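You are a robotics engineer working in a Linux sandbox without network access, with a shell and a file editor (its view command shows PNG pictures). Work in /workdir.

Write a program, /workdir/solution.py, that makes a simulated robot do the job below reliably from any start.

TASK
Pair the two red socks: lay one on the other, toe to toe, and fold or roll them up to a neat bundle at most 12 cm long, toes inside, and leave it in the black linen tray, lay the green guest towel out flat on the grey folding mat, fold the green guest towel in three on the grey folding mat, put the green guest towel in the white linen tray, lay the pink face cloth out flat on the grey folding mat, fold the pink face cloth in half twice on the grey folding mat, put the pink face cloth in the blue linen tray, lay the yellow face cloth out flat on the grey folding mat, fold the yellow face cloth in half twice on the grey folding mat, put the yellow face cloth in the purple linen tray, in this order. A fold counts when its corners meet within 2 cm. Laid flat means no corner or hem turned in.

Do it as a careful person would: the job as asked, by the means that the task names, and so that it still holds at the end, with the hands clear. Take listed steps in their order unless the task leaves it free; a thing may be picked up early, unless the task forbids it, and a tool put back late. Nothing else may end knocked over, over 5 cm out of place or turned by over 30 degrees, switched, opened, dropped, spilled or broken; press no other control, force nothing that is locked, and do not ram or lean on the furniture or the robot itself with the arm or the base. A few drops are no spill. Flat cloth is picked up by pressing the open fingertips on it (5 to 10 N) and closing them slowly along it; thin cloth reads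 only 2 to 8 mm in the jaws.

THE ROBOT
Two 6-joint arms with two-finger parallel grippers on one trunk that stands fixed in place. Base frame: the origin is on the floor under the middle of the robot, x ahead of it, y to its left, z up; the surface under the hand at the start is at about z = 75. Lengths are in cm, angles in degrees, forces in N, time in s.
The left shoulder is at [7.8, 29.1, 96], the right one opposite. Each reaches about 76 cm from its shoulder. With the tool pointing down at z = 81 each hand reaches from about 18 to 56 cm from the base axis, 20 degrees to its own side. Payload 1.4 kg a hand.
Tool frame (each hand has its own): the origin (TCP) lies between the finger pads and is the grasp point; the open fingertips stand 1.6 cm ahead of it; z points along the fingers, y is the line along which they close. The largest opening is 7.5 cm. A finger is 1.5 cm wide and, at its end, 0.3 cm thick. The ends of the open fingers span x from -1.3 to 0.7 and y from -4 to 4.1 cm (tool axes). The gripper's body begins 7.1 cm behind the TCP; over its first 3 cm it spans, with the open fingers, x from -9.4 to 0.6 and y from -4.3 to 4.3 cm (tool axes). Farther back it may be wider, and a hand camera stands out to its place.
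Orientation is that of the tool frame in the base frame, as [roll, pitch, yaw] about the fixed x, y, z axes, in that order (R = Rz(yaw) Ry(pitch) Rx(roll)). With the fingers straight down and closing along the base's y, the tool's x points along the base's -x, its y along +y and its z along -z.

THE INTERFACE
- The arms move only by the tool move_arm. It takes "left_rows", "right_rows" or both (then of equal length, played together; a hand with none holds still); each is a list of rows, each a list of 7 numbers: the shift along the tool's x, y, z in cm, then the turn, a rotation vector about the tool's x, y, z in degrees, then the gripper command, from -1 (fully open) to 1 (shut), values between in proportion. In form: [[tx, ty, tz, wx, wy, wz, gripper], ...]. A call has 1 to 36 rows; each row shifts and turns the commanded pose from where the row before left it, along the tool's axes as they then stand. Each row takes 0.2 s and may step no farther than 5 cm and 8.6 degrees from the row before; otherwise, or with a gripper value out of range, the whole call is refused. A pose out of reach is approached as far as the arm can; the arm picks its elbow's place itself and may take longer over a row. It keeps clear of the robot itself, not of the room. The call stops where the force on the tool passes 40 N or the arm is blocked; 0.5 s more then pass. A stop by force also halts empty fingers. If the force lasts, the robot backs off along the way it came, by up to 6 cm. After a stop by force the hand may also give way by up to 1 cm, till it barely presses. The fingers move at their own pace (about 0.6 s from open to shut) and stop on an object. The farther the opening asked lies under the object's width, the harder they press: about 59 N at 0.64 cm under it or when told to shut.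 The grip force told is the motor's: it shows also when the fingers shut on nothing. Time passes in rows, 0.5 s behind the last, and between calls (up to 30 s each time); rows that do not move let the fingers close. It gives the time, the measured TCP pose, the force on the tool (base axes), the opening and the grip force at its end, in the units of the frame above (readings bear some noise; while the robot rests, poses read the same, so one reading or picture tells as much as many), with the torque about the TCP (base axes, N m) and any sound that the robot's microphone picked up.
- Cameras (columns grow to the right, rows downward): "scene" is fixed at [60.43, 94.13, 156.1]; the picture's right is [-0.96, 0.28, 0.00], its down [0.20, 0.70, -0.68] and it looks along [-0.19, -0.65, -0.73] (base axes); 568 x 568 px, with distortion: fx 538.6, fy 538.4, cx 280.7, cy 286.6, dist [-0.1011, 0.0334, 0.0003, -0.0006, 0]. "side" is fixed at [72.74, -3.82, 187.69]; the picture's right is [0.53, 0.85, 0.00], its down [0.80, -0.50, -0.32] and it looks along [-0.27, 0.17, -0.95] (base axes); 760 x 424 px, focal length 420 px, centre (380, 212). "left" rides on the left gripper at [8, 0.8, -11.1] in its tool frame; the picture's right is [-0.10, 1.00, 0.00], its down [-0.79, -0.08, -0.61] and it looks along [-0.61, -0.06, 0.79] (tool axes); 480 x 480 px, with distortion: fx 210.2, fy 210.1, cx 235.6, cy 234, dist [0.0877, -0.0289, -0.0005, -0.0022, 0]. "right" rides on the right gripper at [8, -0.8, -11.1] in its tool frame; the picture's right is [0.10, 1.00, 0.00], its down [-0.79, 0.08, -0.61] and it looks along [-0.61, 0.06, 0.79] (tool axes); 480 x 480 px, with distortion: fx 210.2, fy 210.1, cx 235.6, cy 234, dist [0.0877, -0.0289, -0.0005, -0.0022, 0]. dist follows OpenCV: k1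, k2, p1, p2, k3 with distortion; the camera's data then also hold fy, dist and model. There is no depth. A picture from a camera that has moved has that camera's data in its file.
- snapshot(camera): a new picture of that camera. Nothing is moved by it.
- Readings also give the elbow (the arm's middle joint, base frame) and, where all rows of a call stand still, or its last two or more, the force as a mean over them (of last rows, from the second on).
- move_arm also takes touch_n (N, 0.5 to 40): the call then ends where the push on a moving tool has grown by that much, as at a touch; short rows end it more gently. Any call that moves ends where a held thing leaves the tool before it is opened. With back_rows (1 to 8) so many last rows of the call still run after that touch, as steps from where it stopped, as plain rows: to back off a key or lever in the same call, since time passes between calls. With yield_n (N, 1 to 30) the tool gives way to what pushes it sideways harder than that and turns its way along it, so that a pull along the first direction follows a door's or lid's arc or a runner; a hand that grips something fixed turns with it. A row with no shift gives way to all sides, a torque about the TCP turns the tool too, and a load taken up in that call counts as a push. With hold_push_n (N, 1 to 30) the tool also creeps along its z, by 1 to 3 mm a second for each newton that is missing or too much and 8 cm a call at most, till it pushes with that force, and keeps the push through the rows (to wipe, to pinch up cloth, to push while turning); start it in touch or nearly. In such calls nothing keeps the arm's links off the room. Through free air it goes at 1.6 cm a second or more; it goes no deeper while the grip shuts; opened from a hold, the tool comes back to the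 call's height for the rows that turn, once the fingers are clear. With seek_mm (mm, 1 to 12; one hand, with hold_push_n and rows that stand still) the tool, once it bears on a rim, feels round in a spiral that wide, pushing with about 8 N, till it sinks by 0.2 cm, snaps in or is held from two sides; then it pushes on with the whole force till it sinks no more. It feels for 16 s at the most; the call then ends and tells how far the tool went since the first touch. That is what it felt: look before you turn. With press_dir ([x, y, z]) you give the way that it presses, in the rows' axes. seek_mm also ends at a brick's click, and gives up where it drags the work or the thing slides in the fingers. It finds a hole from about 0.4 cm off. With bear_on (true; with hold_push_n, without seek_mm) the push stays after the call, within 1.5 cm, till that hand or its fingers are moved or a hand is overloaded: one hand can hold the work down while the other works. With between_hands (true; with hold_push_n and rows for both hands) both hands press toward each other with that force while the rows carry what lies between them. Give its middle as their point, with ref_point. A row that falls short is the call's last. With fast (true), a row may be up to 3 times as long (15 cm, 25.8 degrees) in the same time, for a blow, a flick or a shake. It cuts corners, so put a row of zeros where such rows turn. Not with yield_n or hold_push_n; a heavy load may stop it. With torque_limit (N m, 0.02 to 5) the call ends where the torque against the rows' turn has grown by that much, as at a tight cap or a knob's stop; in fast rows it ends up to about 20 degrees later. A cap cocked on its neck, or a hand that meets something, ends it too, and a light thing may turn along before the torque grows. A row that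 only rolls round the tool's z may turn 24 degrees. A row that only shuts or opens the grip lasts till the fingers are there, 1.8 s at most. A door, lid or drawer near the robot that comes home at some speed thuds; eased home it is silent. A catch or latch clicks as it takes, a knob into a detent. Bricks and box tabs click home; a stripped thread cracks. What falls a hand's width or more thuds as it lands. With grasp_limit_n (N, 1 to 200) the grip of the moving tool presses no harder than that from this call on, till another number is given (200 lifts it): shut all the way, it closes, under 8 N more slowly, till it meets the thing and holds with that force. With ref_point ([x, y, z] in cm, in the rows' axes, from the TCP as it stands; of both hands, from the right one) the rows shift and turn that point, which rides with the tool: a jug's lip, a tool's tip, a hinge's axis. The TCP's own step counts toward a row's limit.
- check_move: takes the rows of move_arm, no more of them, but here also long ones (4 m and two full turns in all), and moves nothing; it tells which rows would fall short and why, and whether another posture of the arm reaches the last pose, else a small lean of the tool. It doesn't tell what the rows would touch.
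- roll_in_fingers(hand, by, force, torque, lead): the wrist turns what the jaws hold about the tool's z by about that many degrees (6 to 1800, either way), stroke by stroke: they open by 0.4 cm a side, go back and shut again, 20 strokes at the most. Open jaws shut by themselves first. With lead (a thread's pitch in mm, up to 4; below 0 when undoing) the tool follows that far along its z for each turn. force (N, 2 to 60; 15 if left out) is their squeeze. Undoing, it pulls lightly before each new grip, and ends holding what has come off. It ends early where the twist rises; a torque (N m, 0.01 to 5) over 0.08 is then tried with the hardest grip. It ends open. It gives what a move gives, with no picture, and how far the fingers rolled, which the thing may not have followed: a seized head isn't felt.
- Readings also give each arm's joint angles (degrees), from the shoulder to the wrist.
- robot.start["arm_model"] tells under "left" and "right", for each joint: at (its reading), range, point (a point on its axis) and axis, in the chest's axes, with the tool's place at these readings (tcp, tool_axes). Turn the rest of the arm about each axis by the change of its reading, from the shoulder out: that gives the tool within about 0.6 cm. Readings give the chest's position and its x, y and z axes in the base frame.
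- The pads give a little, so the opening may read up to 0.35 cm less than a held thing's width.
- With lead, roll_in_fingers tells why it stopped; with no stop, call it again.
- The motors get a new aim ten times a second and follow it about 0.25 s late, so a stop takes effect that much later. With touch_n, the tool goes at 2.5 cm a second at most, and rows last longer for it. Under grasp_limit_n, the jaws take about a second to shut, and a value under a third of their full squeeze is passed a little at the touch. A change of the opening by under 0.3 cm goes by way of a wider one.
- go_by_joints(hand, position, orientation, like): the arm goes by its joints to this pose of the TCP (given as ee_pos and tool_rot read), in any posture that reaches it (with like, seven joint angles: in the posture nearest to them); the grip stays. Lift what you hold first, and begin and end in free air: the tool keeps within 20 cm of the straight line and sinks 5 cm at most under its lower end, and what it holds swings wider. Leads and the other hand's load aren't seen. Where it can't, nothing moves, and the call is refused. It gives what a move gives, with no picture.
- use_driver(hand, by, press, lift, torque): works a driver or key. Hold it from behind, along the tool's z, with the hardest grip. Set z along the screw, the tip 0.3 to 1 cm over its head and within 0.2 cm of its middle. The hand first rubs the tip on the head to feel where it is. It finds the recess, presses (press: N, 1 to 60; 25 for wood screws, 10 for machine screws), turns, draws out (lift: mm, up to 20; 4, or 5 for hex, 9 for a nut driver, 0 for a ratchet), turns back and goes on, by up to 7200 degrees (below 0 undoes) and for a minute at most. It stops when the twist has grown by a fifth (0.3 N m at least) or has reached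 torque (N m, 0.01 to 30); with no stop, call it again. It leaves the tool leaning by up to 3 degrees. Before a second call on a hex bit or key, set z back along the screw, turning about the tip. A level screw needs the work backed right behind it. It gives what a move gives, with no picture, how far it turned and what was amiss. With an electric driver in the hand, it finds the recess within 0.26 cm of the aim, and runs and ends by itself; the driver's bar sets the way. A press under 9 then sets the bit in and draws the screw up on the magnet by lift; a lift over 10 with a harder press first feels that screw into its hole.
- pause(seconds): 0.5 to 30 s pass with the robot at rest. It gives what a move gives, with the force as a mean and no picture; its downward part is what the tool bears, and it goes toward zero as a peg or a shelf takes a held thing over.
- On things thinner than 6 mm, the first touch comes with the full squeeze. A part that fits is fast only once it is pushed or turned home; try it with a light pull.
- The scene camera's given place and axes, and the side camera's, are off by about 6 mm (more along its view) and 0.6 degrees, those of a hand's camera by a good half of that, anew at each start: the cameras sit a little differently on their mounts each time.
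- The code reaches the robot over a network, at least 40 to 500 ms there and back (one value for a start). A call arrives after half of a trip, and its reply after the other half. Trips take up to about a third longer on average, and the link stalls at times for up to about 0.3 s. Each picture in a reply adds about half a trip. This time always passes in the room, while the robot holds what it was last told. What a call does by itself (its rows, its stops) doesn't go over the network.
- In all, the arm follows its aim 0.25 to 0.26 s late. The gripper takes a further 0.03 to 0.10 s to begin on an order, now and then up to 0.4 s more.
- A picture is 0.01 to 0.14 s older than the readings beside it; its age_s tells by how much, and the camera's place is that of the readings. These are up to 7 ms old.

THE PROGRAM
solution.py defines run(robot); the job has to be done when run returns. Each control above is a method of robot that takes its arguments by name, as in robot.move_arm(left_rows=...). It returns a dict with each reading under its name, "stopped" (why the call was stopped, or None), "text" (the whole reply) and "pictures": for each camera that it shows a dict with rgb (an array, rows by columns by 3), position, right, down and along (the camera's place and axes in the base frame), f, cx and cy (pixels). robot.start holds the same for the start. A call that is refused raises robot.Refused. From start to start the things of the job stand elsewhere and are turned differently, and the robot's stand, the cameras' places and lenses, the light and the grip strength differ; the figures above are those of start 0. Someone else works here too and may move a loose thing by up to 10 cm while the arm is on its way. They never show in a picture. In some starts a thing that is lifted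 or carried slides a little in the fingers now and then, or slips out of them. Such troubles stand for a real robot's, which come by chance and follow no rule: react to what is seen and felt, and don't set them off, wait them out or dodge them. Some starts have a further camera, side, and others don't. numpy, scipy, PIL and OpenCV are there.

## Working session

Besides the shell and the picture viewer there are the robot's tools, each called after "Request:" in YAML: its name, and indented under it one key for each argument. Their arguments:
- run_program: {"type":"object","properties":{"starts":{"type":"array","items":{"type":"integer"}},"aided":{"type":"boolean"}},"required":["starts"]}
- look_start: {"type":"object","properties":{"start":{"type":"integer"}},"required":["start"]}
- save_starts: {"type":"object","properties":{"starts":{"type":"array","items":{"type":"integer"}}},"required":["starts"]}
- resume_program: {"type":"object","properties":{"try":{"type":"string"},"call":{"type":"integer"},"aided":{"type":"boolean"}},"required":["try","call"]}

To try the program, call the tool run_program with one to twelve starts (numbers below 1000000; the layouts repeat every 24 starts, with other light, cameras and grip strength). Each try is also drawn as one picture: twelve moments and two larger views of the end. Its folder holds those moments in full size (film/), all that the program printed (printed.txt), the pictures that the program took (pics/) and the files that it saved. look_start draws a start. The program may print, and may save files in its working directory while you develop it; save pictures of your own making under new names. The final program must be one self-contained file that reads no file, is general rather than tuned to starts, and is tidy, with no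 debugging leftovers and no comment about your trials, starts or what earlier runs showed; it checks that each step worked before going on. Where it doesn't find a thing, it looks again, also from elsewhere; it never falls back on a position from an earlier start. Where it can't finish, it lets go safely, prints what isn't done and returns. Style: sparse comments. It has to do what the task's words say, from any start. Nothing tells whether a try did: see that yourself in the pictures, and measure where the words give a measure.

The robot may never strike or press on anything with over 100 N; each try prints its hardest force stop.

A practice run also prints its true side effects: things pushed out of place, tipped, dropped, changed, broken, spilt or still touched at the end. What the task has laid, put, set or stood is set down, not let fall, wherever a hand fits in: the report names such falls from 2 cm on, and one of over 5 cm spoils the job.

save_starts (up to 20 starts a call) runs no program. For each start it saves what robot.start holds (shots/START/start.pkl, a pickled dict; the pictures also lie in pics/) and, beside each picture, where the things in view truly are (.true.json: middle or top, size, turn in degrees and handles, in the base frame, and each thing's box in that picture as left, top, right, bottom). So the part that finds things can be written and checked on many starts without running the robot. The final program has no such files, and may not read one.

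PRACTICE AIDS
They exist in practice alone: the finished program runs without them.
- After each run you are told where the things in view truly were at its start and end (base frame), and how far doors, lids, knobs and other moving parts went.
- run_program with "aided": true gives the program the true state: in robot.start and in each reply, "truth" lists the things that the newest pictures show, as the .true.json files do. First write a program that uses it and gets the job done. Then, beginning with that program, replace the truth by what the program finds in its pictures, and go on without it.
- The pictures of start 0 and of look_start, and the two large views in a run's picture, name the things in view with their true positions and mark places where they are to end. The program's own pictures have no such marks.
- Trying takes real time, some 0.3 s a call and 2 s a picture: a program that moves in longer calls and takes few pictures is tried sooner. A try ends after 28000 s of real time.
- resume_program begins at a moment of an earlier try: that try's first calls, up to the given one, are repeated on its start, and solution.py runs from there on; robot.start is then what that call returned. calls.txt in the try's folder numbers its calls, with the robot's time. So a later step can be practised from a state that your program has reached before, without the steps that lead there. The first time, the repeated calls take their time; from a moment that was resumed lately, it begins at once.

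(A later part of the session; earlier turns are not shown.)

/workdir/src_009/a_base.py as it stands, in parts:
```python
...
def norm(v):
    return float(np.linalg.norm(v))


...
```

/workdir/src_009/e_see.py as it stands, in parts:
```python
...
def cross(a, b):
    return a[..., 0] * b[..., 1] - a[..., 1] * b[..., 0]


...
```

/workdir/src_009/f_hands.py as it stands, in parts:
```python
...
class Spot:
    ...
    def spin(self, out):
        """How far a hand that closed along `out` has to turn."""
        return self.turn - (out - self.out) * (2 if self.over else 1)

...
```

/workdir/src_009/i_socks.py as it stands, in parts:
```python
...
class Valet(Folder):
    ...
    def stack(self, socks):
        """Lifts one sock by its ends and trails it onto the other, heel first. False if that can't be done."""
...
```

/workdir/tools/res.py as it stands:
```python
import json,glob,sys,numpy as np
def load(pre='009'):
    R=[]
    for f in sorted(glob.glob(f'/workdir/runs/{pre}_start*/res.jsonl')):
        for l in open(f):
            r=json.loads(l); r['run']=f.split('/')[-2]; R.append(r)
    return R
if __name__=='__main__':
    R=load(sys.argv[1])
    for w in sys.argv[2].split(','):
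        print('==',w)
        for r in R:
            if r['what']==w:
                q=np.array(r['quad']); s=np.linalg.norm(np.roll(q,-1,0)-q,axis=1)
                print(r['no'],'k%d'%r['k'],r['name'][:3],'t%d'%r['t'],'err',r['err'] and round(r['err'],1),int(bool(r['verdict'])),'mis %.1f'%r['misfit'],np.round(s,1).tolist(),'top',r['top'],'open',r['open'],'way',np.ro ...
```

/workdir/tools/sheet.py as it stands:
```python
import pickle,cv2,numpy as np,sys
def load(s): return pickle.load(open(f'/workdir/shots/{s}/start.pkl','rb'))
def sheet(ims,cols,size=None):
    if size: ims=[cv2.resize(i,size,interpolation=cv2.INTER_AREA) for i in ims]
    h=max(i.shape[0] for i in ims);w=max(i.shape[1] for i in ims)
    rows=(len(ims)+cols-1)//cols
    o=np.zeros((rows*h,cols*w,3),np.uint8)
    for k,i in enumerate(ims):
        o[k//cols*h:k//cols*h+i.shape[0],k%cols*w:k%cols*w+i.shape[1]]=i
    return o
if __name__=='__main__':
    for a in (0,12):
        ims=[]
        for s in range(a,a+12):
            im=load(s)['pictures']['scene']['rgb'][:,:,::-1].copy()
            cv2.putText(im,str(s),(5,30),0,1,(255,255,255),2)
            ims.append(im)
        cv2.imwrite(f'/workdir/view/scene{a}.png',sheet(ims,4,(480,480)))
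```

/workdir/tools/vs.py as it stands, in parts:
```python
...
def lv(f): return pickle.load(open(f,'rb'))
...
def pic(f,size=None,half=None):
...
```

```bash
cd /workdir; cat > /tmp/q.py <<'E'
import sys; sys.path.insert(0,'/workdir/tools')
from res import *
from vs import lv
d=lv('/workdir/runs/009_start67/v/029_pink.pkl')
for n,t in d['T'].items():
    if any(k in n for k in('pink','sock','green')): print(t)
R=load('009')
f=lambda a:np.round(a,1).tolist()
print([ (f(np.array(r['C'])[:,2]-75.3),r['top']) for r in R if r['what']=='flat' and r['open']>0.99][:8])
last=None
for r in R:
    if r['what']=='pinch': last=r
    if r['what'] in('quarter','stowed'):
        s=''
        if r['what']=='stowed' and r['err']<8:
            C,C0=np.array(r['C']),np.array(r['C0']); g=list(r['grips'].values())[0]; w0=np.array([np.cos(np.radians(g[2])),np.sin(np.radians(g[2]))]); w=np.array(r['way'])
            o=np.argsort(C0[:,2]); A=(C0[o,:2]-C0[o[0],:2])@np.c_[w0,[-w0[1],w0[0]]]; B=(C[o,:2]-C[o[0],:2])@np.c_[w,[-w[1],w[0]]]
            s=f(A[1:]),f((B-A)[1:]),f(C[o,2]-75.4)
        print(r['what'],r['no'],r['name'][:3],r['V'].get('by'),'gap',last['gap'],'open %.1f dip %.1f z %.2f'%(last['opening'],last['dip'],last['tip'][2]-75.3),'err %.1f'%r['err'],s)
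E
python /tmp/q.py | sed 's/, /,/g'
```

```text
{'name': 'linen sock','top': [62.9,57.8,75.4],'size': [15.4,15.4],'yaw': -178.0}
{'name': 'red sock','centre': [62.4,57.2,77.2],'corners': [[57.1,56.9,79.0],[61.0,52.8,76.0],[67.6,55.5,76.9],[65.2,60.9,76.0]],'top_z': 80.2,'own_corners': [[59.0,57.5,76.6],[58.6,58.4,80.2],[58.8,57.6,75.6],[61.2,52.7,75.5]],'lies_open': 0.31,'neck': [61.9,54.4,76.4]}
{'name': 'red sock','centre': [62.3,57.3,76.9],'corners': [[57.1,58.8,75.8],[60.3,52.5,76.6],[67.1,55.1,77.1],[63.4,61.5,76.6]],'top_z': 79.6,'own_corners': [[57.0,58.3,75.9],[58.4,57.4,79.4],[58.0,57.1,75.8],[60.3,52.5,76.6]],'lies_open': 0.36,'neck': [64.2,56.2,77.4]}
{'name': 'green guest towel','centre': [66.9,24.9,77.6],'corners': [[54.6,16.7,75.4],[60.2,13.3,75.8],[75.7,32.6,75.8],[70.5,35.7,76.4]],'top_z': 82.7,'own_corners': [[72.6,33.4,75.3],[74.5,22.0,75.7],[54.6,16.7,75.4],[72.4,28.7,79.6]],'lies_open': 0.23}
{'name': 'pink face cloth','centre': [30.3,15.9,76.7],'corners': [[24.3,21.8,75.6],[24.8,9.1,77.5],[36.6,11.1,77.1],[36.5,21.7,75.7]],'top_z': 79.7,'own_corners': [[24.3,21.8,75.6],[23.6,19.5,77.1],[24.7,22.1,76.5],[24.9,20.7,76.1]],'lies_open': 0.27}
{'name': 'linen pink','top': [23.7,68.3,75.4],'size': [15.2,15.2],'yaw': -91.0}
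[([0.5,0.9,1.0,0.3],76.4),([1.0,0.8,0.5,0.8],76.3),([0.3,0.6,0.8,0.3],76.5),([0.4,0.3,0.3,1.8],77.1),([0.7,0.3,0.3,1.3],76.6),([0.6,1.5,0.3,0.6],76.8),([1.2,0.7,1.1,0.3],76.5),([0.4,0.3,0.3,0.3],76.1)]
quarter 50 yel None gap 0.62 open 4.3 dip 7.5 z 0.78 err 1.9 
stowed 50 yel spine gap 0.75 open 4.9 dip 9.5 z 1.49 err 5.6 ([[-0.0,1.1],[-0.4,0.7],[1.4,0.1]],[[-3.7,0.7],[-4.7,1.8],[-3.7,0.3]],[0.3,1.1,3.3,3.3])
quarter 50 yel None gap 0.68 open 3.2 dip 7.5 z 0.68 err 1.9 
stowed 50 yel spine gap 0.84 open 4.3 dip 12.5 z 1.39 err 3.7 ([[0.0,1.6],[-1.4,1.2],[-0.2,0.6]],[[-1.6,1.2],[-1.4,1.2],[-1.7,1.3]],[0.5,0.8,0.3,2.1])
quarter 50 yel None gap 0.61 open 3.8 dip 4.5 z 0.91 err 1.1 
stowed 50 yel spine gap 0.85 open 4.3 dip 9.5 z 1.18 err 4.3 ([[0.0,1.0],[-0.5,0.4],[0.6,0.7]],[[-3.3,1.2],[-3.1,1.9],[-2.9,1.1]],[0.6,0.3,0.9,1.7])
quarter 52 pin None gap 0.29 open 3.2 dip 7.5 z 0.50 err 3.1 
stowed 52 pin open gap 0.61 open 4.9 dip 9.5 z 0.87 err 25.5 
quarter 52 pin None gap 0.62 open 4.3 dip 4.5 z 0.53 err 2.8 
stowed 52 pin spine gap 0.81 open 4.3 dip 12.5 z 1.20 err 3.1 ([[-0.3,0.4],[-0.9,1.2],[1.6,-0.1]],[[-0.6,0.2],[-1.5,0.3],[-1.6,-0.4]],[0.4,1.3,1.8,2.9])
quarter 52 yel None gap 0.29 open 3.7 dip 4.5 z 0.52 err 13.8 
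quarter 52 yel None gap 0.38 open 3.8 dip 4.5 z 0.45 err 3.3 
stowed 52 yel crease gap 0.69 open 4.9 dip 12.5 z 0.72 err 13.0 
quarter 52 yel None gap 0.46 open 3.7 dip 7.5 z 0.64 err 2.7 
stowed 52 yel crease gap 0.41 open 3.8 dip 9.5 z 1.05 err 20.9 
quarter 53 yel None gap 0.31 open 3.8 dip 4.5 z 0.87 err 15.5 
quarter 53 yel None gap 0.41 open 4.3 dip 4.5 z 1.08 err 3.8 
stowed 53 yel crease gap 0.77 open 4.3 dip 12.5 z 1.21 err 3.9 ([[0.7,1.9],[-1.3,-1.4],[-0.8,0.9]],[[0.1,-0.6],[-0.1,0.2],[3.2,-3.1]],[0.9,0.6,1.4,0.2])
stowed 53 gre None gap 0.77 open 4.6 dip 7.0 z 1.07 err 6.1 ([[1.9,-9.5],[26.6,-6.0],[25.3,1.7]],[[-0.9,1.5],[-0.7,-0.5],[-0.3,0.7]],[1.0,1.8,3.1,1.9])
quarter 53 pin None gap 0.71 open 3.2 dip 7.5 z 0.68 err 2.1 
stowed 53 pin open gap 0.66 open 4.9 dip 12.5 z 1.21 err 10.6 
quarter 53 pin None gap 0.63 open 3.8 dip 4.5 z 0.95 err 1.5 
stowed 53 pin spine gap 0.65 open 3.8 dip 9.5 z 1.46 err 2.3 ([[0.1,-0.1],[-0.2,0.4],[1.3,0.3]],[[-1.1,0.6],[-1.5,1.3],[-1.6,-0.4]],[0.3,0.6,1.3,1.1])
quarter 53 pin None gap 0.64 open 4.3 dip 7.5 z 0.86 err 3.1 
stowed 53 pin crease gap 0.67 open 4.3 dip 12.5 z 1.04 err 5.6 ([[0.4,0.7],[-0.2,-0.9],[-1.1,-2.1]],[[-0.9,-0.9],[-1.4,0.6],[-3.8,-0.8]],[1.8,2.6,1.7,3.4])
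stowed 57 gre None gap 0.47 open 4.0 dip 10.0 z 0.60 err 4.7 ([[-25.6,7.4],[-24.7,-2.9],[-0.9,8.6]],[[-0.5,1.1],[-0.4,-0.1],[-0.7,0.5]],[1.1,1.8,0.9,2.9])
quarter 57 pin None gap 0.62 open 4.3 dip 7.5 z 0.66 err 2.9 
stowed 57 pin crease gap 0.27 open 3.8 dip 12.5 z 1.30 err 20.7 
quarter 57 pin None gap 0.72 open 3.2 dip 7.5 z 0.51 err 2.5 
stowed 57 pin spine gap 0.45 open 3.8 dip 12.5 z 0.72 err 13.0 
quarter 57 pin None gap 0.8 open 3.2 dip 4.5 z 0.73 err 2.5 
stowed 57 pin spine gap 0.7 open 4.9 dip 12.5 z 1.29 err 4.3 ([[0.1,1.5],[0.5,0.6],[2.3,0.3]],[[-2.1,-0.6],[-2.9,0.3],[-0.9,-1.5]],[0.4,0.3,0.6,1.0])
quarter 58 pin None gap 0.25 open 3.2 dip 4.5 z 0.54 err 14.5 
quarter 58 pin None gap 0.32 open 3.2 dip 4.5 z 0.81 err 3.4 
stowed 58 pin crease gap 0.73 open 4.4 dip 9.5 z 1.12 err 4.5 ([[2.4,0.2],[1.5,-0.7],[0.2,-2.4]],[[-2.7,0.2],[-4.1,-0.9],[-3.4,-0.6]],[0.3,0.9,0.3,1.5])
quarter 59 yel None gap 0.29 open 3.2 dip 4.5 z 0.59 err 17.9 
quarter 59 yel None gap 0.24 open 3.2 dip 4.5 z 0.57 err 10.8 
quarter 59 yel None gap 0.63 open 3.8 dip 7.5 z 0.56 err 3.5 
stowed 59 yel spine gap 0.82 open 4.4 dip 12.5 z 0.95 err 2.2 ([[0.4,-0.7],[3.4,-0.7],[1.8,0.2]],[[-1.3,0.9],[-3.0,0.0],[-2.5,1.0]],[0.3,0.7,1.6,1.3])
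quarter 67 pin None gap 0.66 open 4.3 dip 7.5 z 0.96 err 2.8 
stowed 67 pin open gap 0.48 open 4.4 dip 12.5 z 0.81 err 29.9 
quarter 67 pin None gap 0.67 open 3.2 dip 4.5 z 0.91 err 3.5 
stowed 67 pin spine gap 0.69 open 3.8 dip 12.5 z 1.47 err 3.9 ([[-0.2,-1.4],[0.4,-0.8],[2.3,-2.7]],[[1.1,-0.8],[-2.3,1.3],[-3.0,-0.1]],[0.6,0.4,0.3,1.2])
quarter 67 yel None gap 0.66 open 3.7 dip 7.5 z 1.10 err 3.6 
stowed 67 yel crease gap 0.76 open 4.4 dip 12.5 z 1.07 err 7.4 ([[1.2,-0.6],[1.0,0.7],[-0.0,-2.7]],[[-2.6,1.7],[-4.3,0.5],[-6.1,-1.4]],[0.3,3.2,4.2,1.6])
quarter 67 yel None gap 0.59 open 3.7 dip 4.5 z 1.06 err 3.6 
stowed 67 yel open gap 0.5 open 3.8 dip 12.5 z 1.05 err 14.1 
quarter 67 yel None gap 0.82 open 3.2 dip 7.5 z 0.77 err 2.5 
stowed 67 yel spine gap 0.84 open 4.3 dip 9.5 z 1.29 err 4.9 ([[-0.2,0.7],[-0.8,0.9],[1.6,0.2]],[[-2.3,0.1],[-3.8,0.9],[-4.4,0.5]],[0.3,0.6,0.3,1.7])
stowed 67 gre None gap 0.68 open 4.0 dip 7.0 z 1.38 err 3.4 ([[0.7,-9.4],[25.0,1.3],[25.6,-8.0]],[[-4.0,1.4],[-1.9,-1.9],[-4.2,-4.5]],[3.7,2.1,1.6,1.3])
```

```bash
mkdir -p /workdir/tools/sim; cd /workdir/tools/sim; cat > cs.py <<'E'
"""own toy cloth model (cm in the API)"""
import mujoco, numpy as np, cv2, math, time
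from scipy.spatial.transform import Rotation as Ro
def U(v): v=np.array(v,float); return v/(np.linalg.norm(v)+1e-12)
def tow(a): return np.array([math.cos(math.radians(a)),math.sin(math.radians(a)),0])
UP=np.array([0,0,1.])
FV=np.array([(x,y,z) for (x0,x1,y1,z) in ((-.75,.75,.3,0),(-1.3,.75,.6,-1.6),(-4.5,1.0,2.6,-7.5)) for x in (x0,x1) for y in (0,y1)])
def hand(n):
    s=f'<body name="h{n}" gravcomp="1"><inertial pos="0 0 0" mass="1" diaginertia=".005 .005 .005"/>'
    for a,ax in enumerate(('1 0 0','0 1 0','0 0 1')): s+=f'<joint name="h{n}s{a}" type="slide" axis="{ax}" damping="50"/>'
    for a,ax in enumerate(('0 0 1','0 1 0','1 0 0')): s+=f'<joint name="h{n}r{a}" axis="{ax}" damping=".6"/>'
    for k,sg in enumerate((1,-1)):
        s+=f'<body name="h{n}f{k}" gravcomp="1"><inertial pos="0 0 0" mass=".05" diaginertia="1e-4 1e-4 1e-4"/><joint name="h{n}f{k}" type="slide" axis="0 {sg} 0" damping="150" armature=".3"/><geom type="mesh" mesh="f{k}" contype="2" conaffinity="1" friction="{{fmu}}" solref="0.005 1"/></body>'
    return s+'</body>'
class Sim:
    def __init__(s,size=(24.5,24.5),count=(13,13),young=2e4,mu=0.6,matmu=0.8,fmu=1.2,mass=.4,rad=.28,hands=2,tray=None,dt=0.002,solref=0.008,damp=0.0005,its=40):
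        s.count,s.size=count,size
        meshes=''.join(f'<mesh name="f{k}" vertex="{" ".join(str(v/100) for v in (FV*[-1,sg,-1]).ravel())}"/>' for k,sg in enumerate((1,-1)))
        act=''.join(''.join(f'<position joint="h{n}s{a}" kp="800"/>' for a in range(3))+''.join(f'<position joint="h{n}r{a}" kp="15"/>' for a in range(3))+f'<position joint="h{n}f0" kp="18000" forcerange="-110 110"/>' for n in range(hands))
        eq=''.join(f'<joint joint1="h{n}f0" joint2="h{n}f1" solref="0.004 1" solimp=".99 .99 .001"/>' for n in range(hands))
        tr=''
        if tray:
            (cx,cy),(a,b)=tray
            for x,y,w,h in((a/2+.15,0,.15,b/2),(-a/2-.15,0,.15,b/2),(0,b/2+.15,a/2,.15),(0,-b/2-.15,a/2,.15)): tr+=f'<geom type="box" pos="{(cx+x)/100} {(cy+y)/100} .013" size="{w/100} {h/100} .013" friction=".4"/>'
        s.tray=tray
        xml=f'''<mujoco><option timestep="{dt}" integrator="implicitfast" solver="CG" iterations="{its}" tolerance="1e-7" jacobian="sparse" viscosity="0.002"/><size memory="60M"/><asset>{meshes}</asset><worldbody>
<geom type="plane" size="1 1 .1" friction="{matmu}" solref="0.005 1"/>{tr}{"".join(hand(n) for n in range(hands)).replace("{fmu}",str(fmu))}
<flexcomp name="c" type="grid" dim="2" count="{count[0]} {count[1]} 1" spacing="{size[0]/100/(count[0]-1)} {size[1]/100/(count[1]-1)} .02" pos="0 0 {rad/100}" radius="{rad/100}" mass="{mass*size[0]*size[1]/1e4}">
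<edge equality="true" solref="0.004 1" solimp=".95 .99 .001"/><elasticity young="{young}" poisson="0" thickness="0.002" elastic2d="bend" damping="0.002"/>
<contact selfcollide="auto" internal="false" friction="{mu}" solref="{solref} 1" solimp=".95 .99 .001" contype="1" conaffinity="3"/></flexcomp></worldbody><equality>{eq}</equality><actuator>{act}</actuator></mujoco>'''
        s.m=mujoco.MjModel.from_xml_string(xml); s.d=mujoco.MjData(s.m); s.H=hands
        s.m.dof_damping[8*hands:]=damp
        s.tri=s.m.flex_elem.reshape(-1,3); s.cmd=np.zeros((hands,7)); s.film=[]; s.rec=False
        for n in range(hands): s.put(n,[60,40-80*n,30],0,0,0,7.5)
    def put(s,n,p,yaw,lean,roll,gap):
        s.cmd[n]=*p,yaw,lean,roll,gap; c=s.ctl(s.cmd[n]); s.d.qpos[8*n:8*n+8]=*c,c[-1]; s.d.qvel[8*n:8*n+8]=0; s.d.ctrl[7*n:7*n+7]=c; mujoco.mj_forward(s.m,s.d)
    def ctl(s,c): return np.r_[c[:3]/100,np.radians([c[3],-c[4],c[5]]),c[6]/200]
    def V(s): return s.d.flexvert_xpos*100
    def C(s): return s.V().reshape(*s.count,3)[[0,-1,-1,0],[0,0,-1,-1]]
    def tip(s,n): return s.d.qpos[8*n:8*n+3]*100
    def gap(s,n): return (s.d.qpos[8*n+6]+s.d.qpos[8*n+7])*100
    def move(s,goals,T):
        """goals: n -> 7-vector (tip, yaw, lean, roll, gap); +roll swings the fingers toward the hand's left (yaw+90)"""
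        a=s.cmd.copy(); b=a.copy()
        for n,g in goals.items(): b[n]=g
        k=max(1,round(T/0.02)); sub=round(0.02/s.m.opt.timestep)
        for i in range(k):
            s.cmd=a+(b-a)*(i+1)/k; s.d.ctrl[:]=np.concatenate([s.ctl(c) for c in s.cmd]); mujoco.mj_step(s.m,s.d,sub)
    def wait(s,T): s.move({},T)
    def save(s): return s.d.qpos.copy(),s.cmd.copy()
    def load(s,st):
        mujoco.mj_resetData(s.m,s.d); s.d.qpos[:]=st[0]; s.cmd=st[1].copy(); s.d.ctrl[:]=np.concatenate([s.ctl(c) for c in s.cmd]); mujoco.mj_forward(s.m,s.d)
    def setV(s,V):
        q=s.d.qpos[8*s.H:].reshape(-1,3); mujoco.mj_forward(s.m,s.d); q+=(V-s.V())/100; s.d.qvel[:]=0; mujoco.mj_forward(s.m,s.d)
    def draw(s,az=200,el=25,centre=None,half=13,px=330,label=''):
        V=s.V(); c=np.array(centre if centre is not None else V.mean(0)); e=math.radians(el)
        f=-(tow(az)*math.cos(e)+UP*math.sin(e)); r=U(np.cross(f,UP)) if el<90 else tow(az+90); u=np.cross(r,f)
        P=lambda X:np.round((np.stack([(X-c)@r,-(X-c)@u],-1)/half+1)*px/2*8).astype(np.int32)
        im=np.full((px,px,3),110,np.uint8); polys=[]
        for t in s.tri:
            X=V[t]; n=U(np.cross(X[1]-X[0],X[2]-X[0])); sh=.45+.55*abs(n@U([.3,.2,1])); col=(150,120,240) if n@f<0 else (220,170,120)
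            polys.append((X.mean(0)@f-3*X[:,2].mean()*0,X,tuple(sh*x for x in col),1))
        for n in range(s.H):
            for k,sg in enumerate((1,-1)):
                b=s.d.body(f'h{n}f{k}'); X=b.xpos*100+(FV*[-1,sg,-1])@b.xmat.reshape(3,3).T; polys.append((X[:8].mean(0)@f,X,(40,40,40),0))
        if s.tray:
            (cx,cy),(a,b)=s.tray
            for z in(0,2.6): cv2.polylines(im,[P(np.array([[cx+i*a/2,cy+j*b/2,z] for i,j in((1,1),(1,-1),(-1,-1),(-1,1))]))],True,(200,200,200),1,cv2.LINE_AA,3)
        for _,X,col,cl in sorted(polys,key=lambda p:-p[0]):
            if cl: cv2.fillConvexPoly(im,P(X),col,cv2.LINE_8,3)
            else: cv2.polylines(im,[cv2.convexHull(P(X))],True,col,1,cv2.LINE_AA,3)
        G=V.reshape(*s.count,3); ring=np.r_[G[:,0],G[-1],G[::-1,-1],G[0,::-1]]; cv2.polylines(im,[P(ring)],True,(0,0,0),1,cv2.LINE_AA,3)
        for p,col in zip(s.C(),((0,0,255),(0,255,0),(255,0,0),(0,255,255))): cv2.circle(im,tuple(P(p).tolist()),24,col,-1,cv2.LINE_AA,3)
        cv2.putText(im,label,(3,12),0,.4,(255,255,255),1); return im
def sheet(ims,cols,path='/workdir/view/a.png'):
    ims=list(ims)+[0*ims[0]]*(-len(ims)%cols); cv2.imwrite(path,np.vstack([np.hstack(ims[i:i+cols]) for i in range(0,len(ims),cols)]))
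def pinch(s,specs,press=.8,T=1.2,anchor=0.0,shots=None):
    """specs: n -> (inner point xy, out heading, opening, dip, height); anchor 1 keeps the inner finger still"""
    G={}
    for n,(p,out,op,dip,h) in specs.items():
        G[n]=np.r_[np.r_[p[:2],0]+tow(out)*op/2*math.cos(math.radians(dip))+UP*h,out+90,0,dip,op]; s.put(n,G[n][:3]+4*UP,*G[n][3:])
    s.move(G,.6); s.wait(.2)
    for _ in range(25):
        s.move({n:s.cmd[n]-np.r_[0,0,np.clip(press-(s.tip(n)[2]-s.cmd[n][2]),-.1,.1),0,0,0,0] for n in specs},.02)
    if shots: shots()
    for k in range(6):
        g={}
        for n,(p,out,op,dip,h) in specs.items():
            c=s.cmd[n].copy(); c[:3]-=tow(out)*anchor*op/12; c[2]=s.tip(n)[2]-press-op/12*math.sin(math.radians(dip)); c[6]=op*(5-k)/6-.3*(k==5); g[n]=c
        s.move(g,T/6)
        if shots and k%2: shots()
    s.wait(.3)
def follow(s,paths,speed=12):
    for i in range(len(next(iter(paths.values())))):
        s.move({n:p[i] for n,p in paths.items()},max(.06,max(np.linalg.norm(p[i][:3]-s.cmd[n][:3]) for n,p in paths.items())/speed))
def release(s,hands,opening=3,away=np.zeros(3)):
    s.wait(.4); s.move({n:np.r_[s.cmd[n][:6],opening] for n in hands},.3)
    for dz,da in((1,.4),(1.75,.6),(3,0)): s.move({n:s.cmd[n]+np.r_[away*da+UP*dz,0,0,0,0] for n in hands},.2)
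    s.move({n:s.cmd[n]+np.r_[0,0,8,0,0,0,0] for n in hands},.3)
    for n in hands: s.put(n,[60,40-80*n,30],0,0,0,7.5)
    s.wait(.5)
def arc(s,ends,h,k=.6,spin={},roll=0):
    P={}
    for n,e in ends.items():
        a=s.cmd[n].copy(); a[:3]=s.tip(n); w=np.r_[e[:2],h]-a[:3]
        P[n]=[np.r_[a[:3]+w*(1-math.cos(t))/2+UP*k*np.linalg.norm(w)/2*math.sin(t),a[3]+spin.get(n,0)*t/math.pi,0,a[5]+(roll-a[5])*t/math.pi,-.3] for t in np.linspace(0,math.pi,10)[1:]]
    follow(s,P)
f1=lambda a:str(np.round(a,1).tolist()).replace(', ',',')
E
cat > t1.py <<'E'
from cs import *
import sys
ims=[]
for young,cnt in((1e4,13),(5e4,13),(2e4,16)):
    t0=time.time(); s=Sim(young=young,count=(cnt,cnt)); s.wait(.2)
    pinch(s,{0:((12.25-1.9,10),10,2.9,3,.3),1:((12.25-1.9,-10),-10,2.9,3,.3)}); print('gap',s.gap(0),s.gap(1))
    arc(s,{0:(-12.25+1.9,10),1:(-12.25+1.9,-10)},1.8); ims.append(s.draw(250,20,half=16)); release(s,(0,1)); ims.append(s.draw(250,20,half=16))
    print(young,f1(s.C()),s.V()[:,2].max(),time.time()-t0,s.d.time,s.d.ncon)
    pinch(s,{0:((-6,-12.25+2.2),-90,3.6,12,.5)}); print('gap',s.gap(0)); ims.append(s.draw(180,10))
    arc(s,{0:(-6,12.25-2.2)},2.2); ims.append(s.draw(180,20)); release(s,(0,)); ims.append(s.draw(160,30))
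    print(f1(s.C()),s.V()[:,2].max(),time.time()-t0,s.d.time,s.d.ncon,flush=True)
sheet(ims,5)
E
export OMP_NUM_THREADS=1 OPENBLAS_NUM_THREADS=1; timeout 500 python t1.py
```

```text
gap -0.29837248380059633 -0.29837848690291663
10000.0 [[-12.4,-12.3,0.2],[12.1,-12.1,0.3],[11.9,12.3,0.3],[-12.5,12.2,0.3]] 0.27828649135763905 3.5292699337005615 7.579999999999387 50
gap -0.268131928998134
[[-12.6,-12.2,0.3],[11.9,-12.0,0.3],[11.7,12.5,0.3],[-12.7,12.3,0.3]] 0.2778956798627487 6.84389328956604 14.900000000001645 50
gap -0.29835684201212054 -0.2983224850404684
50000.0 [[-12.4,-12.3,0.1],[12.1,-12.1,0.3],[11.9,12.4,0.3],[-12.6,12.2,0.3]] 0.27604416563568585 3.696585178375244 7.579999999999387 50
gap -0.268540181718687
[[-12.7,-12.0,0.2],[11.8,-12.0,0.3],[11.8,12.5,0.3],[-12.6,12.5,0.3]] 0.27551004172409005 7.082684755325317 14.900000000001645 50
gap -0.29836348979461286 -0.2983526530234216
20000.0 [[-12.7,-12.3,0.2],[11.7,-12.1,0.3],[11.5,12.3,0.3],[-13.0,12.1,0.3]] 0.2740729641656076 5.012921094894409 7.579999999999387 50
gap -0.2674529496945726
[[-13.2,-12.2,0.1],[11.2,-11.9,0.3],[11.0,12.6,0.2],[-13.5,12.3,0.3]] 0.27612406256487204 9.814532995223999 14.900000000001645 50
```

```bash
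cd /workdir/tools/sim; python - <<'E'
s=open('cs.py').read()
a=s.index('<geom type="plane"'); b=s.index("</mujoco>'''")
s=s[:a]+'''<geom type="plane" size="1 1 .1" friction="{matmu}" solref="0.005 1" contype="8" conaffinity="6"/>{tr}{"".join(hand(n) for n in range(hands)).replace("{fmu}",str(fmu))}
{bodies}</worldbody><deformable>{flexes}</deformable><equality>{eq}<flex flex="c" solref="0.004 1" solimp=".95 .99 .001"/></equality><actuator>{act}</actuator>'''+s[b:]
s=s.replace("        s.tray=tray\n","""        s.tray=tray; A,B=count; mv=mass*size[0]*size[1]/1e4/(A*B)
        bodies=''.join(f'<body name="v{i}_{j}" pos="{(i/(A-1)-.5)*size[0]/100} {(j/(B-1)-.5)*size[1]/100} {rad/100}"><joint type="slide" axis="1 0 0"/><joint type="slide" axis="0 1 0"/><joint type="slide" axis="0 0 1"/><geom size="{rad/100}" mass="{mv}" contype="4" conaffinity="0" friction=".1" solref="0.005 1" solimp=".95 .99 .001"/></body>' for i in range(A) for j in range(B))
        def flex(name,I,J,inner):
            k=lambda i,j:(i-I[0])*len(J)+j-J[0]
            el=[x for i in I[:-1] for j in J[:-1] for x in ((k(i,j),k(i+1,j),k(i+1,j+1),k(i,j),k(i+1,j+1),k(i,j+1)) if not(alt and (i+j)%2) else (k(i,j),k(i+1,j),k(i,j+1),k(i+1,j),k(i+1,j+1),k(i,j+1)))]
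            return f'<flex name="{name}" dim="2" radius="{rad/100}" body="{" ".join(f"v{i}_{j}" for i in I for j in J)}" element="{" ".join(map(str,el))}">{inner}</flex>'
        flexes=flex('c',range(A),range(B),f'<elasticity young="{young}" poisson="0" thickness="0.002" elastic2d="bend" damping="0.002"/><contact selfcollide="none" internal="false" contype="0" conaffinity="0"/>')
        for i in range(0,A-1,4):
            for j in range(0,B-1,4): flexes+=flex(f'p{i}_{j}',range(i,min(i+5,A)),range(j,min(j+5,B)),f'<contact selfcollide="narrow" internal="false" friction="{mu}" solref="{solref} 1" solimp=".95 .99 .001" contype="1" conaffinity="3"/>')
""").replace("its=40):","its=40,alt=0):").replace("s.m.flex_elem.reshape(-1,3)","s.m.flex_elem.reshape(-1,3)[:s.m.flex_elemnum[0]]").replace("return s.d.flexvert_xpos*100","return s.d.flexvert_xpos[:s.count[0]*s.count[1]]*100").replace('friction=".4"/>','friction=".4" contype="8" conaffinity="1"/>')
open('cs.py','w').write(s)
E
export OMP_NUM_THREADS=1 OPENBLAS_NUM_THREADS=1; timeout 500 python t1.py
```

```text
gap -0.29934450340089963 -0.2991954351579004
10000.0 [[-13.0,-12.7,0.3],[11.5,-12.6,0.3],[11.4,11.9,0.3],[-13.1,11.8,0.3]] 0.2789386567068109 2.58817720413208 7.559999999999389 169
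gap -0.2695635256741573
[[-13.1,-11.4,0.3],[11.4,-12.2,0.3],[12.1,12.3,0.3],[-12.4,13.0,0.3]] 0.2789386567068109 4.828827142715454 14.880000000001639 169
gap -0.2993379333329776 -0.2991730064671902
50000.0 [[-13.0,-12.6,0.3],[11.5,-12.6,0.3],[11.4,11.9,0.3],[-13.1,11.9,0.3]] 0.2789386567068109 2.61401104927063 7.559999999999389 169
gap -0.26955575351598127
[[-13.1,-11.4,0.3],[11.4,-12.2,0.3],[12.1,12.3,0.3],[-12.4,13.0,0.3]] 0.2789386567068109 4.968875169754028 14.880000000001639 169
gap -0.29881379585624246 -0.29889518667125375
20000.0 [[-11.2,-12.8,0.3],[10.1,-9.2,1.0],[12.8,12.2,0.3],[-11.7,11.7,0.3]] 0.963923089966159 4.388451337814331 7.559999999999389 263
gap -0.2682766073201448
[[-11.2,-12.7,0.3],[10.1,-9.2,1.0],[12.8,12.2,0.3],[-11.7,11.8,0.3]] 0.9639346360218867 8.366779088973999 14.880000000001639 263WARNING: flex 'p0_0' is not rigid and has no equality constraints or passive forces
Element name 'p0_0', id 1, line 3

WARNING: flex 'p0_4' is not rigid and has no equality constraints or passive forces
Element name 'p0_4', id 2, line 3

WARNING: flex 'p0_8' is not rigid and has no equality constraints or passive forces
Element name 'p0_8', id 3, line 3

WARNING: flex 'p4_0' is not rigid and has no equality constraints or passive forces
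Element name 'p4_0', id 4, line 3

WARNING: flex 'p4_4' is not rigid and has no equality constraints or passive forces
Element name 'p4_4', id 5, line 3

WARNING: flex 'p4_8' is not rigid and has no equality constraints or passive forces
Element name 'p4_8', id 6, line 3

WARNING: flex 'p8_0' is not rigid and has no equality constraints or passive forces
Element name 'p8_0', id 7, line 3

WARNING: flex 'p8_4' is not rigid and has no equality constraints or passive forces
Element name 'p8_4', id 8, line 3

WARNING: flex 'p8_8' is not rigid and has no equality constraints or passive forces
Element name 'p8_8', id 9, line 3

WARNING: flex 'p0_0' is not rigid and has no equality constraints or passive forces
Element name 'p0_0', id 1, line 3

WARNING: flex 'p0_4' is not rigid and has no equality constraints or passive forces
Element name 'p0_4', id 2, line 3

WARNING: flex 'p0_8' is not rigid and has no equality constraints or passive forces
Element name 'p0_8', id 3, line 3

WARNING: flex 'p4_0' is not rigid and has no equality constraints or passive forces
Element name 'p4_0', id 4, line 3

WARNING: flex 'p4_4' is not rigid and has no equality constraints or passive forces
Element name 'p4_4', id 5, line 3

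WARNING: flex 'p4_8' is not rigid and has no equality constraints or passive forces
Element name 'p4_8', id 6, line 3

WARNING: flex 'p8_0' is not rigid and has no equality constraints or passive forces
Element name 'p8_0', id 7, line 3

WARNING: flex 'p8_4' is not rigid and has no equality constraints or passive forces
Element name 'p8_4', id 8, line 3

WARNING: flex 'p8_8' is not rigid and has no equality constraints or passive forces
Element name 'p8_8', id 9, line 3

WARNING: flex 'p0_0' is not rigid and has no equality constraints or passive forces
Element name 'p0_0', id 1, line 3

WARNING: flex 'p0_4' is not rigid and has no equality constraints or passive forces
Element name 'p0_4', id 2, line 3

WARNING: flex 'p0_8' is not rigid and has no equality constraints or passive forces
Element name 'p0_8', id 3, line 3

WARNING: flex 'p0_12' is not rigid and has no equality constraints or passive forces
Element name 'p0_12', id 4, line 3

WARNING: flex 'p4_0' is not rigid and has no equality constraints or passive forces
Element name 'p4_0', id 5, line 3

WARNING: flex 'p4_4' is not rigid and has no equality constraints or passive forces
Element name 'p4_4', id 6, line 3

WARNING: flex 'p4_8' is not rigid and has no equality constraints or passive forces
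Element name 'p4_8', id 7, line 3

WARNING: flex 'p4_12' is not rigid and has no equality constraints or passive forces
Element name 'p4_12', id 8, line 3

WARNING: flex 'p8_0' is not rigid and has no equality constraints or passive forces
Element name 'p8_0', id 9, line 3

WARNING: flex 'p8_4' is not rigid and has no equality constraints or passive forces
Element name 'p8_4', id 10, line 3

WARNING: flex 'p8_8' is not rigid and has no equality constraints or passive forces
Element name 'p8_8', id 11, line 3

WARNING: flex 'p8_12' is not rigid and has no equality constraints or passive forces
Element name 'p8_12', id 12, line 3

WARNING: flex 'p12_0' is not rigid and has no equality constraints or passive forces
Element name 'p12_0', id 13, line 3

WARNING: flex 'p12_4' is not rigid and has no equality constraints or passive forces
Element name 'p12_4', id 14, line 3

WARNING: flex 'p12_8' is not rigid and has no equality constraints or passive forces
Element name 'p12_8', id 15, line 3

WARNING: flex 'p12_12' is not rigid and has no equality constraints or passive forces
Element name 'p12_12', id 16, line 3
```

```bash
cd /workdir/tools/sim; python - <<'E'
s=open('cs.py').read()
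s=s.replace('friction="{{fmu}}" solref="0.005 1"','friction="{{fmu}}" solref="0.005 1" priority="2" solimp=".999 .9999 .002"').replace('friction="{matmu}" solref="0.005 1"','friction="{matmu}" solref="0.005 1" priority="1" solimp=".999 .9999 .002"')
s=s.replace('solver="CG"','solver="Newton"').replace('its=40','its=20').replace('tolerance="1e-7"','tolerance="1e-8"').replace("import mujoco,","import warnings; warnings.simplefilter('ignore')\nimport mujoco,").replace('def U(v)','mujoco.set_mju_user_warning(lambda m:None)\ndef U(v)')
s=s.replace('solimp=".95 .99 .001" contype="1"','solimp=".99 .999 .003" contype="1"').replace('<flex flex="c" solref="0.004 1" solimp=".95 .99 .001"/>','<flex flex="c" solref="0.004 1" solimp=".99 .999 .001"/>')
open('cs.py','w').write(s)
E
sed -i 's/for young,cnt in .*/for young,cnt in ((2e4,13),):/' t1.py
export OMP_NUM_THREADS=1 OPENBLAS_NUM_THREADS=1; timeout 500 python t1.py 2>&1 | grep -v -E "WARN|Element|^$"
```

```text
gap -0.3000109238273978 -0.30001118709280805
10000.0 [[-12.1,-12.5,0.3],[12.4,-12.2,0.3],[12.2,12.3,0.3],[-12.3,12.0,0.3]] 0.27998710607916405 10.211482763290405 7.499999999999396 169
gap -0.30002666010475376
[[-12.0,-12.4,0.3],[12.5,-12.1,0.3],[12.2,12.4,0.3],[-12.3,12.1,0.3]] 0.27998710607916405 17.93806767463684 14.820000000001619 169
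gap -0.3000118577948246 -0.30001162144326987
50000.0 [[-12.2,-12.4,0.3],[12.3,-12.2,0.3],[12.2,12.3,0.3],[-12.3,12.1,0.3]] 0.27998710607916405 15.254802465438843 7.499999999999396 169
gap -0.30002614236303105
[[-12.1,-12.3,0.3],[12.4,-12.2,0.3],[12.3,12.3,0.3],[-12.2,12.2,0.3]] 0.2800495409677758 28.866000652313232 14.820000000001619 159
gap -0.30001179758735896 -0.29999246427142046
20000.0 [[-12.1,-12.3,0.3],[12.4,-12.3,0.3],[12.4,12.2,0.3],[-12.1,12.2,0.3]] 0.2800595323153482 44.17990851402283 7.499999999999396 238
gap -0.2999799351383588
[[-12.0,-12.3,0.3],[12.5,-12.2,0.3],[12.4,12.3,0.3],[-12.1,12.2,0.3]] 0.28006330148228537 85.80485534667969 14.800000000001612 246
```

View /workdir/view/a.png

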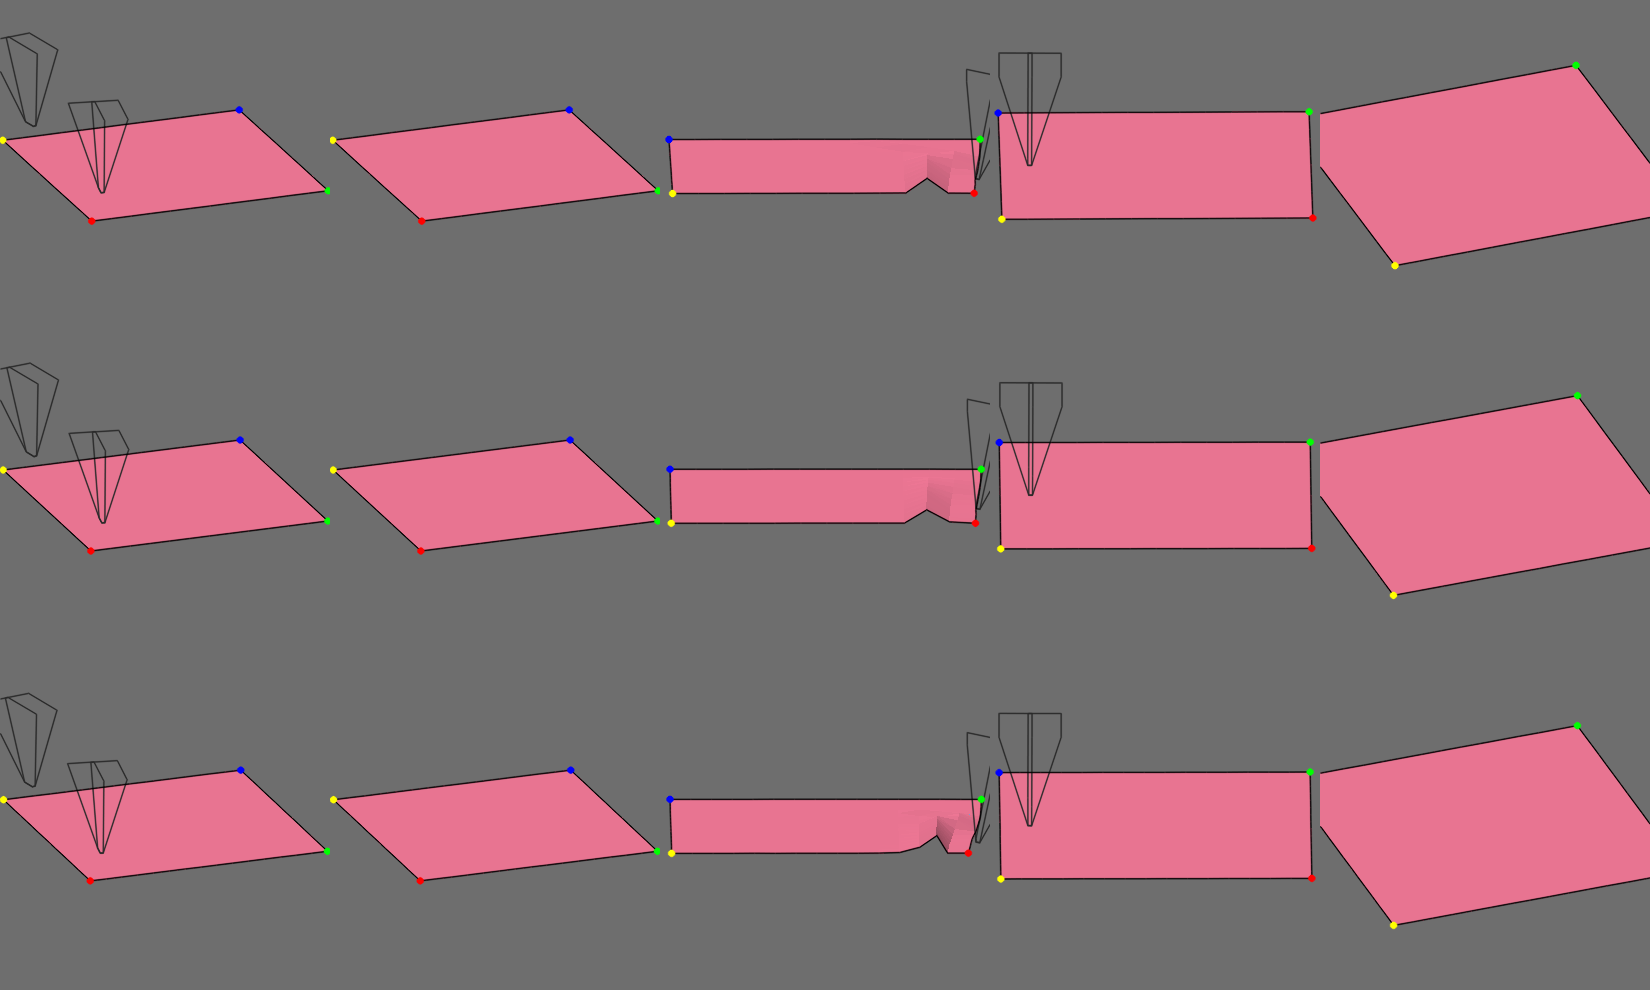

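```bash
cd /workdir; export OMP_NUM_THREADS=1 OPENBLAS_NUM_THREADS=1; cat > /tmp/q.py <<'E'
import sys; sys.path.insert(0,'/workdir/tools')
from vs import *
ims=[]
for no,k in((53,126),(53,43),(58,80),(67,52),(50,25),(59,64)):
    for j in(2,1):
        f=glob.glob(f'/workdir/runs/009_start{no}/v/{k-j:03d}_*')[0]; im=pic(f); ims.append(cv2.resize(im[150:420,105:375],(400,400),interpolation=cv2.INTER_CUBIC))
    f=glob.glob(f'/workdir/runs/009_start{no}/v/{k:03d}_*')[0]; ims.append(pic(f,400,15))
cv2.imwrite('/workdir/view/a.png',cv2.resize(sheet(ims,6),None,fx=.8,fy=.8,interpolation=cv2.INTER_AREA))
E
python /tmp/q.py
```

```text
(no output)
```

View /workdir/view/a.png

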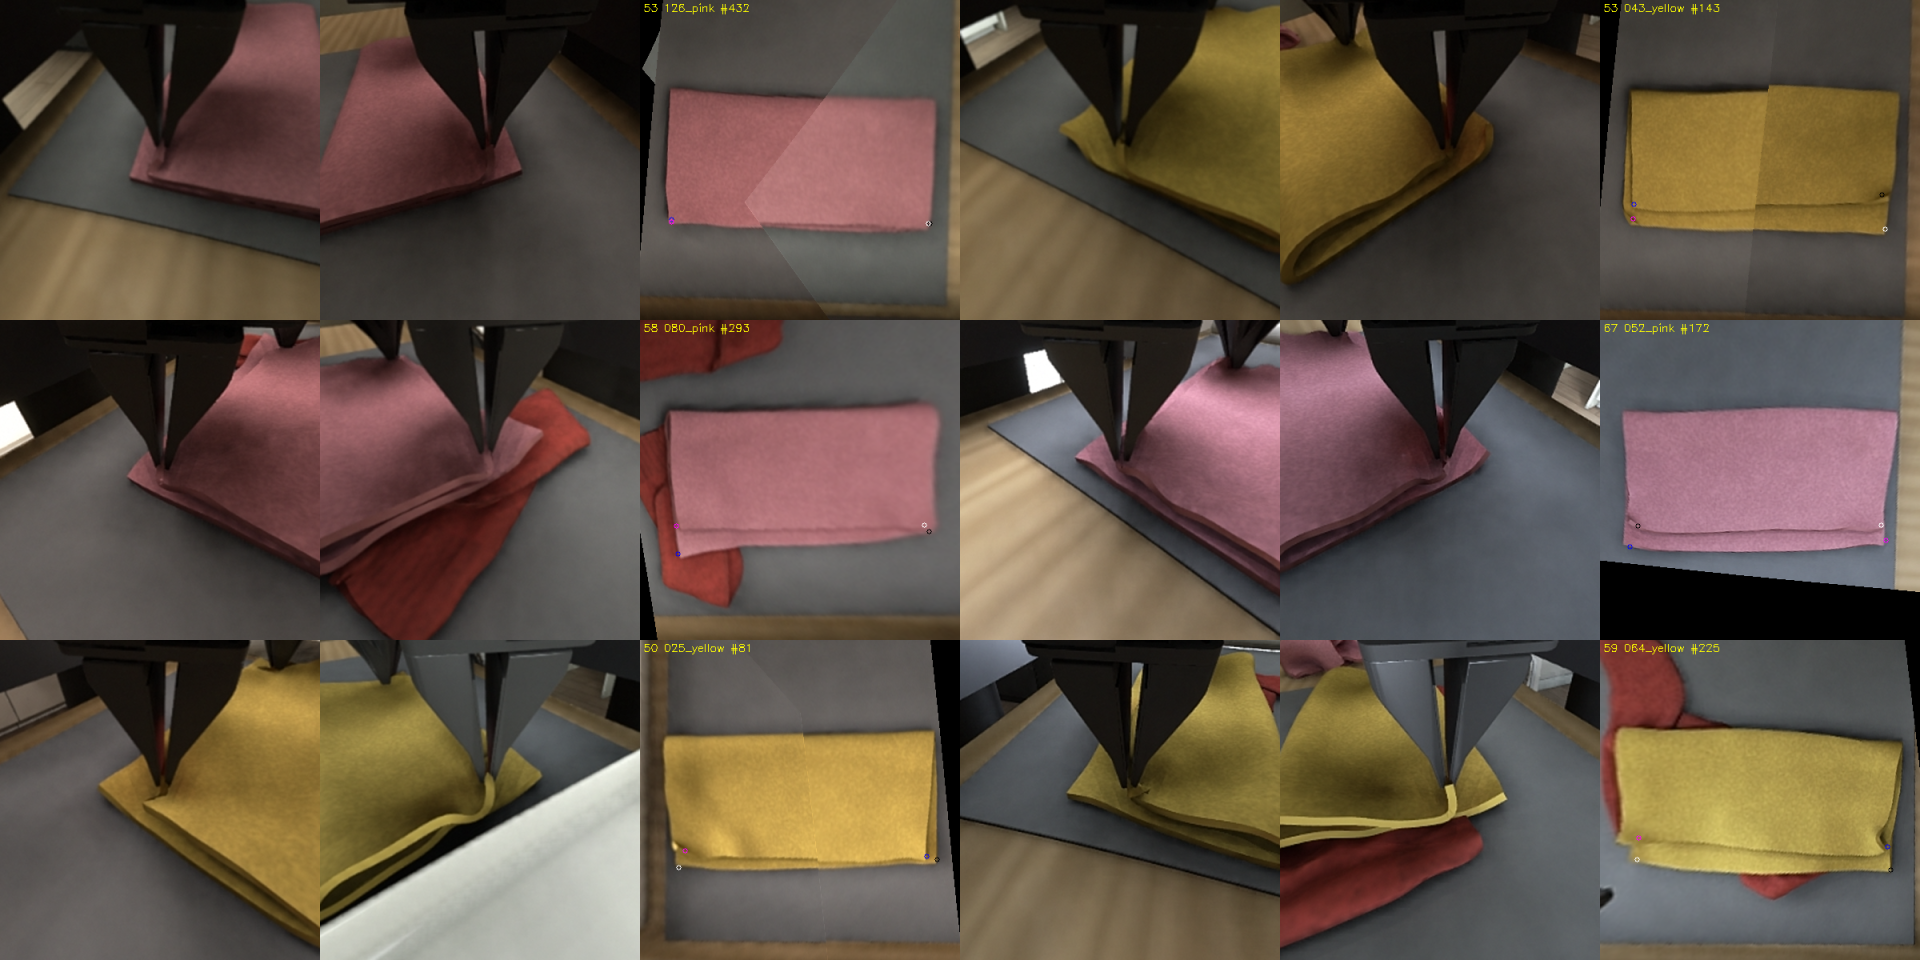

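```bash
cd /workdir; export OMP_NUM_THREADS=1 OPENBLAS_NUM_THREADS=1; cat > /tmp/q.py <<'E'
import sys; sys.path.insert(0,'/workdir/tools')
from vs import *
ims=[]
for no,ks in((53,(80,83,88,91,92,93)),(57,(82,88,93,96,97,98)),(67,(152,155,160,163,164,165))):
    for j,k in enumerate(ks):
        f=glob.glob(f'/workdir/runs/009_start{no}/v/{k:03d}_*')[0]; ims.append(pic(f,320,17))
cv2.imwrite('/workdir/view/a.png',sheet(ims,6))
E
GAM=1 python /tmp/q.py
```

```text
(no output)
```

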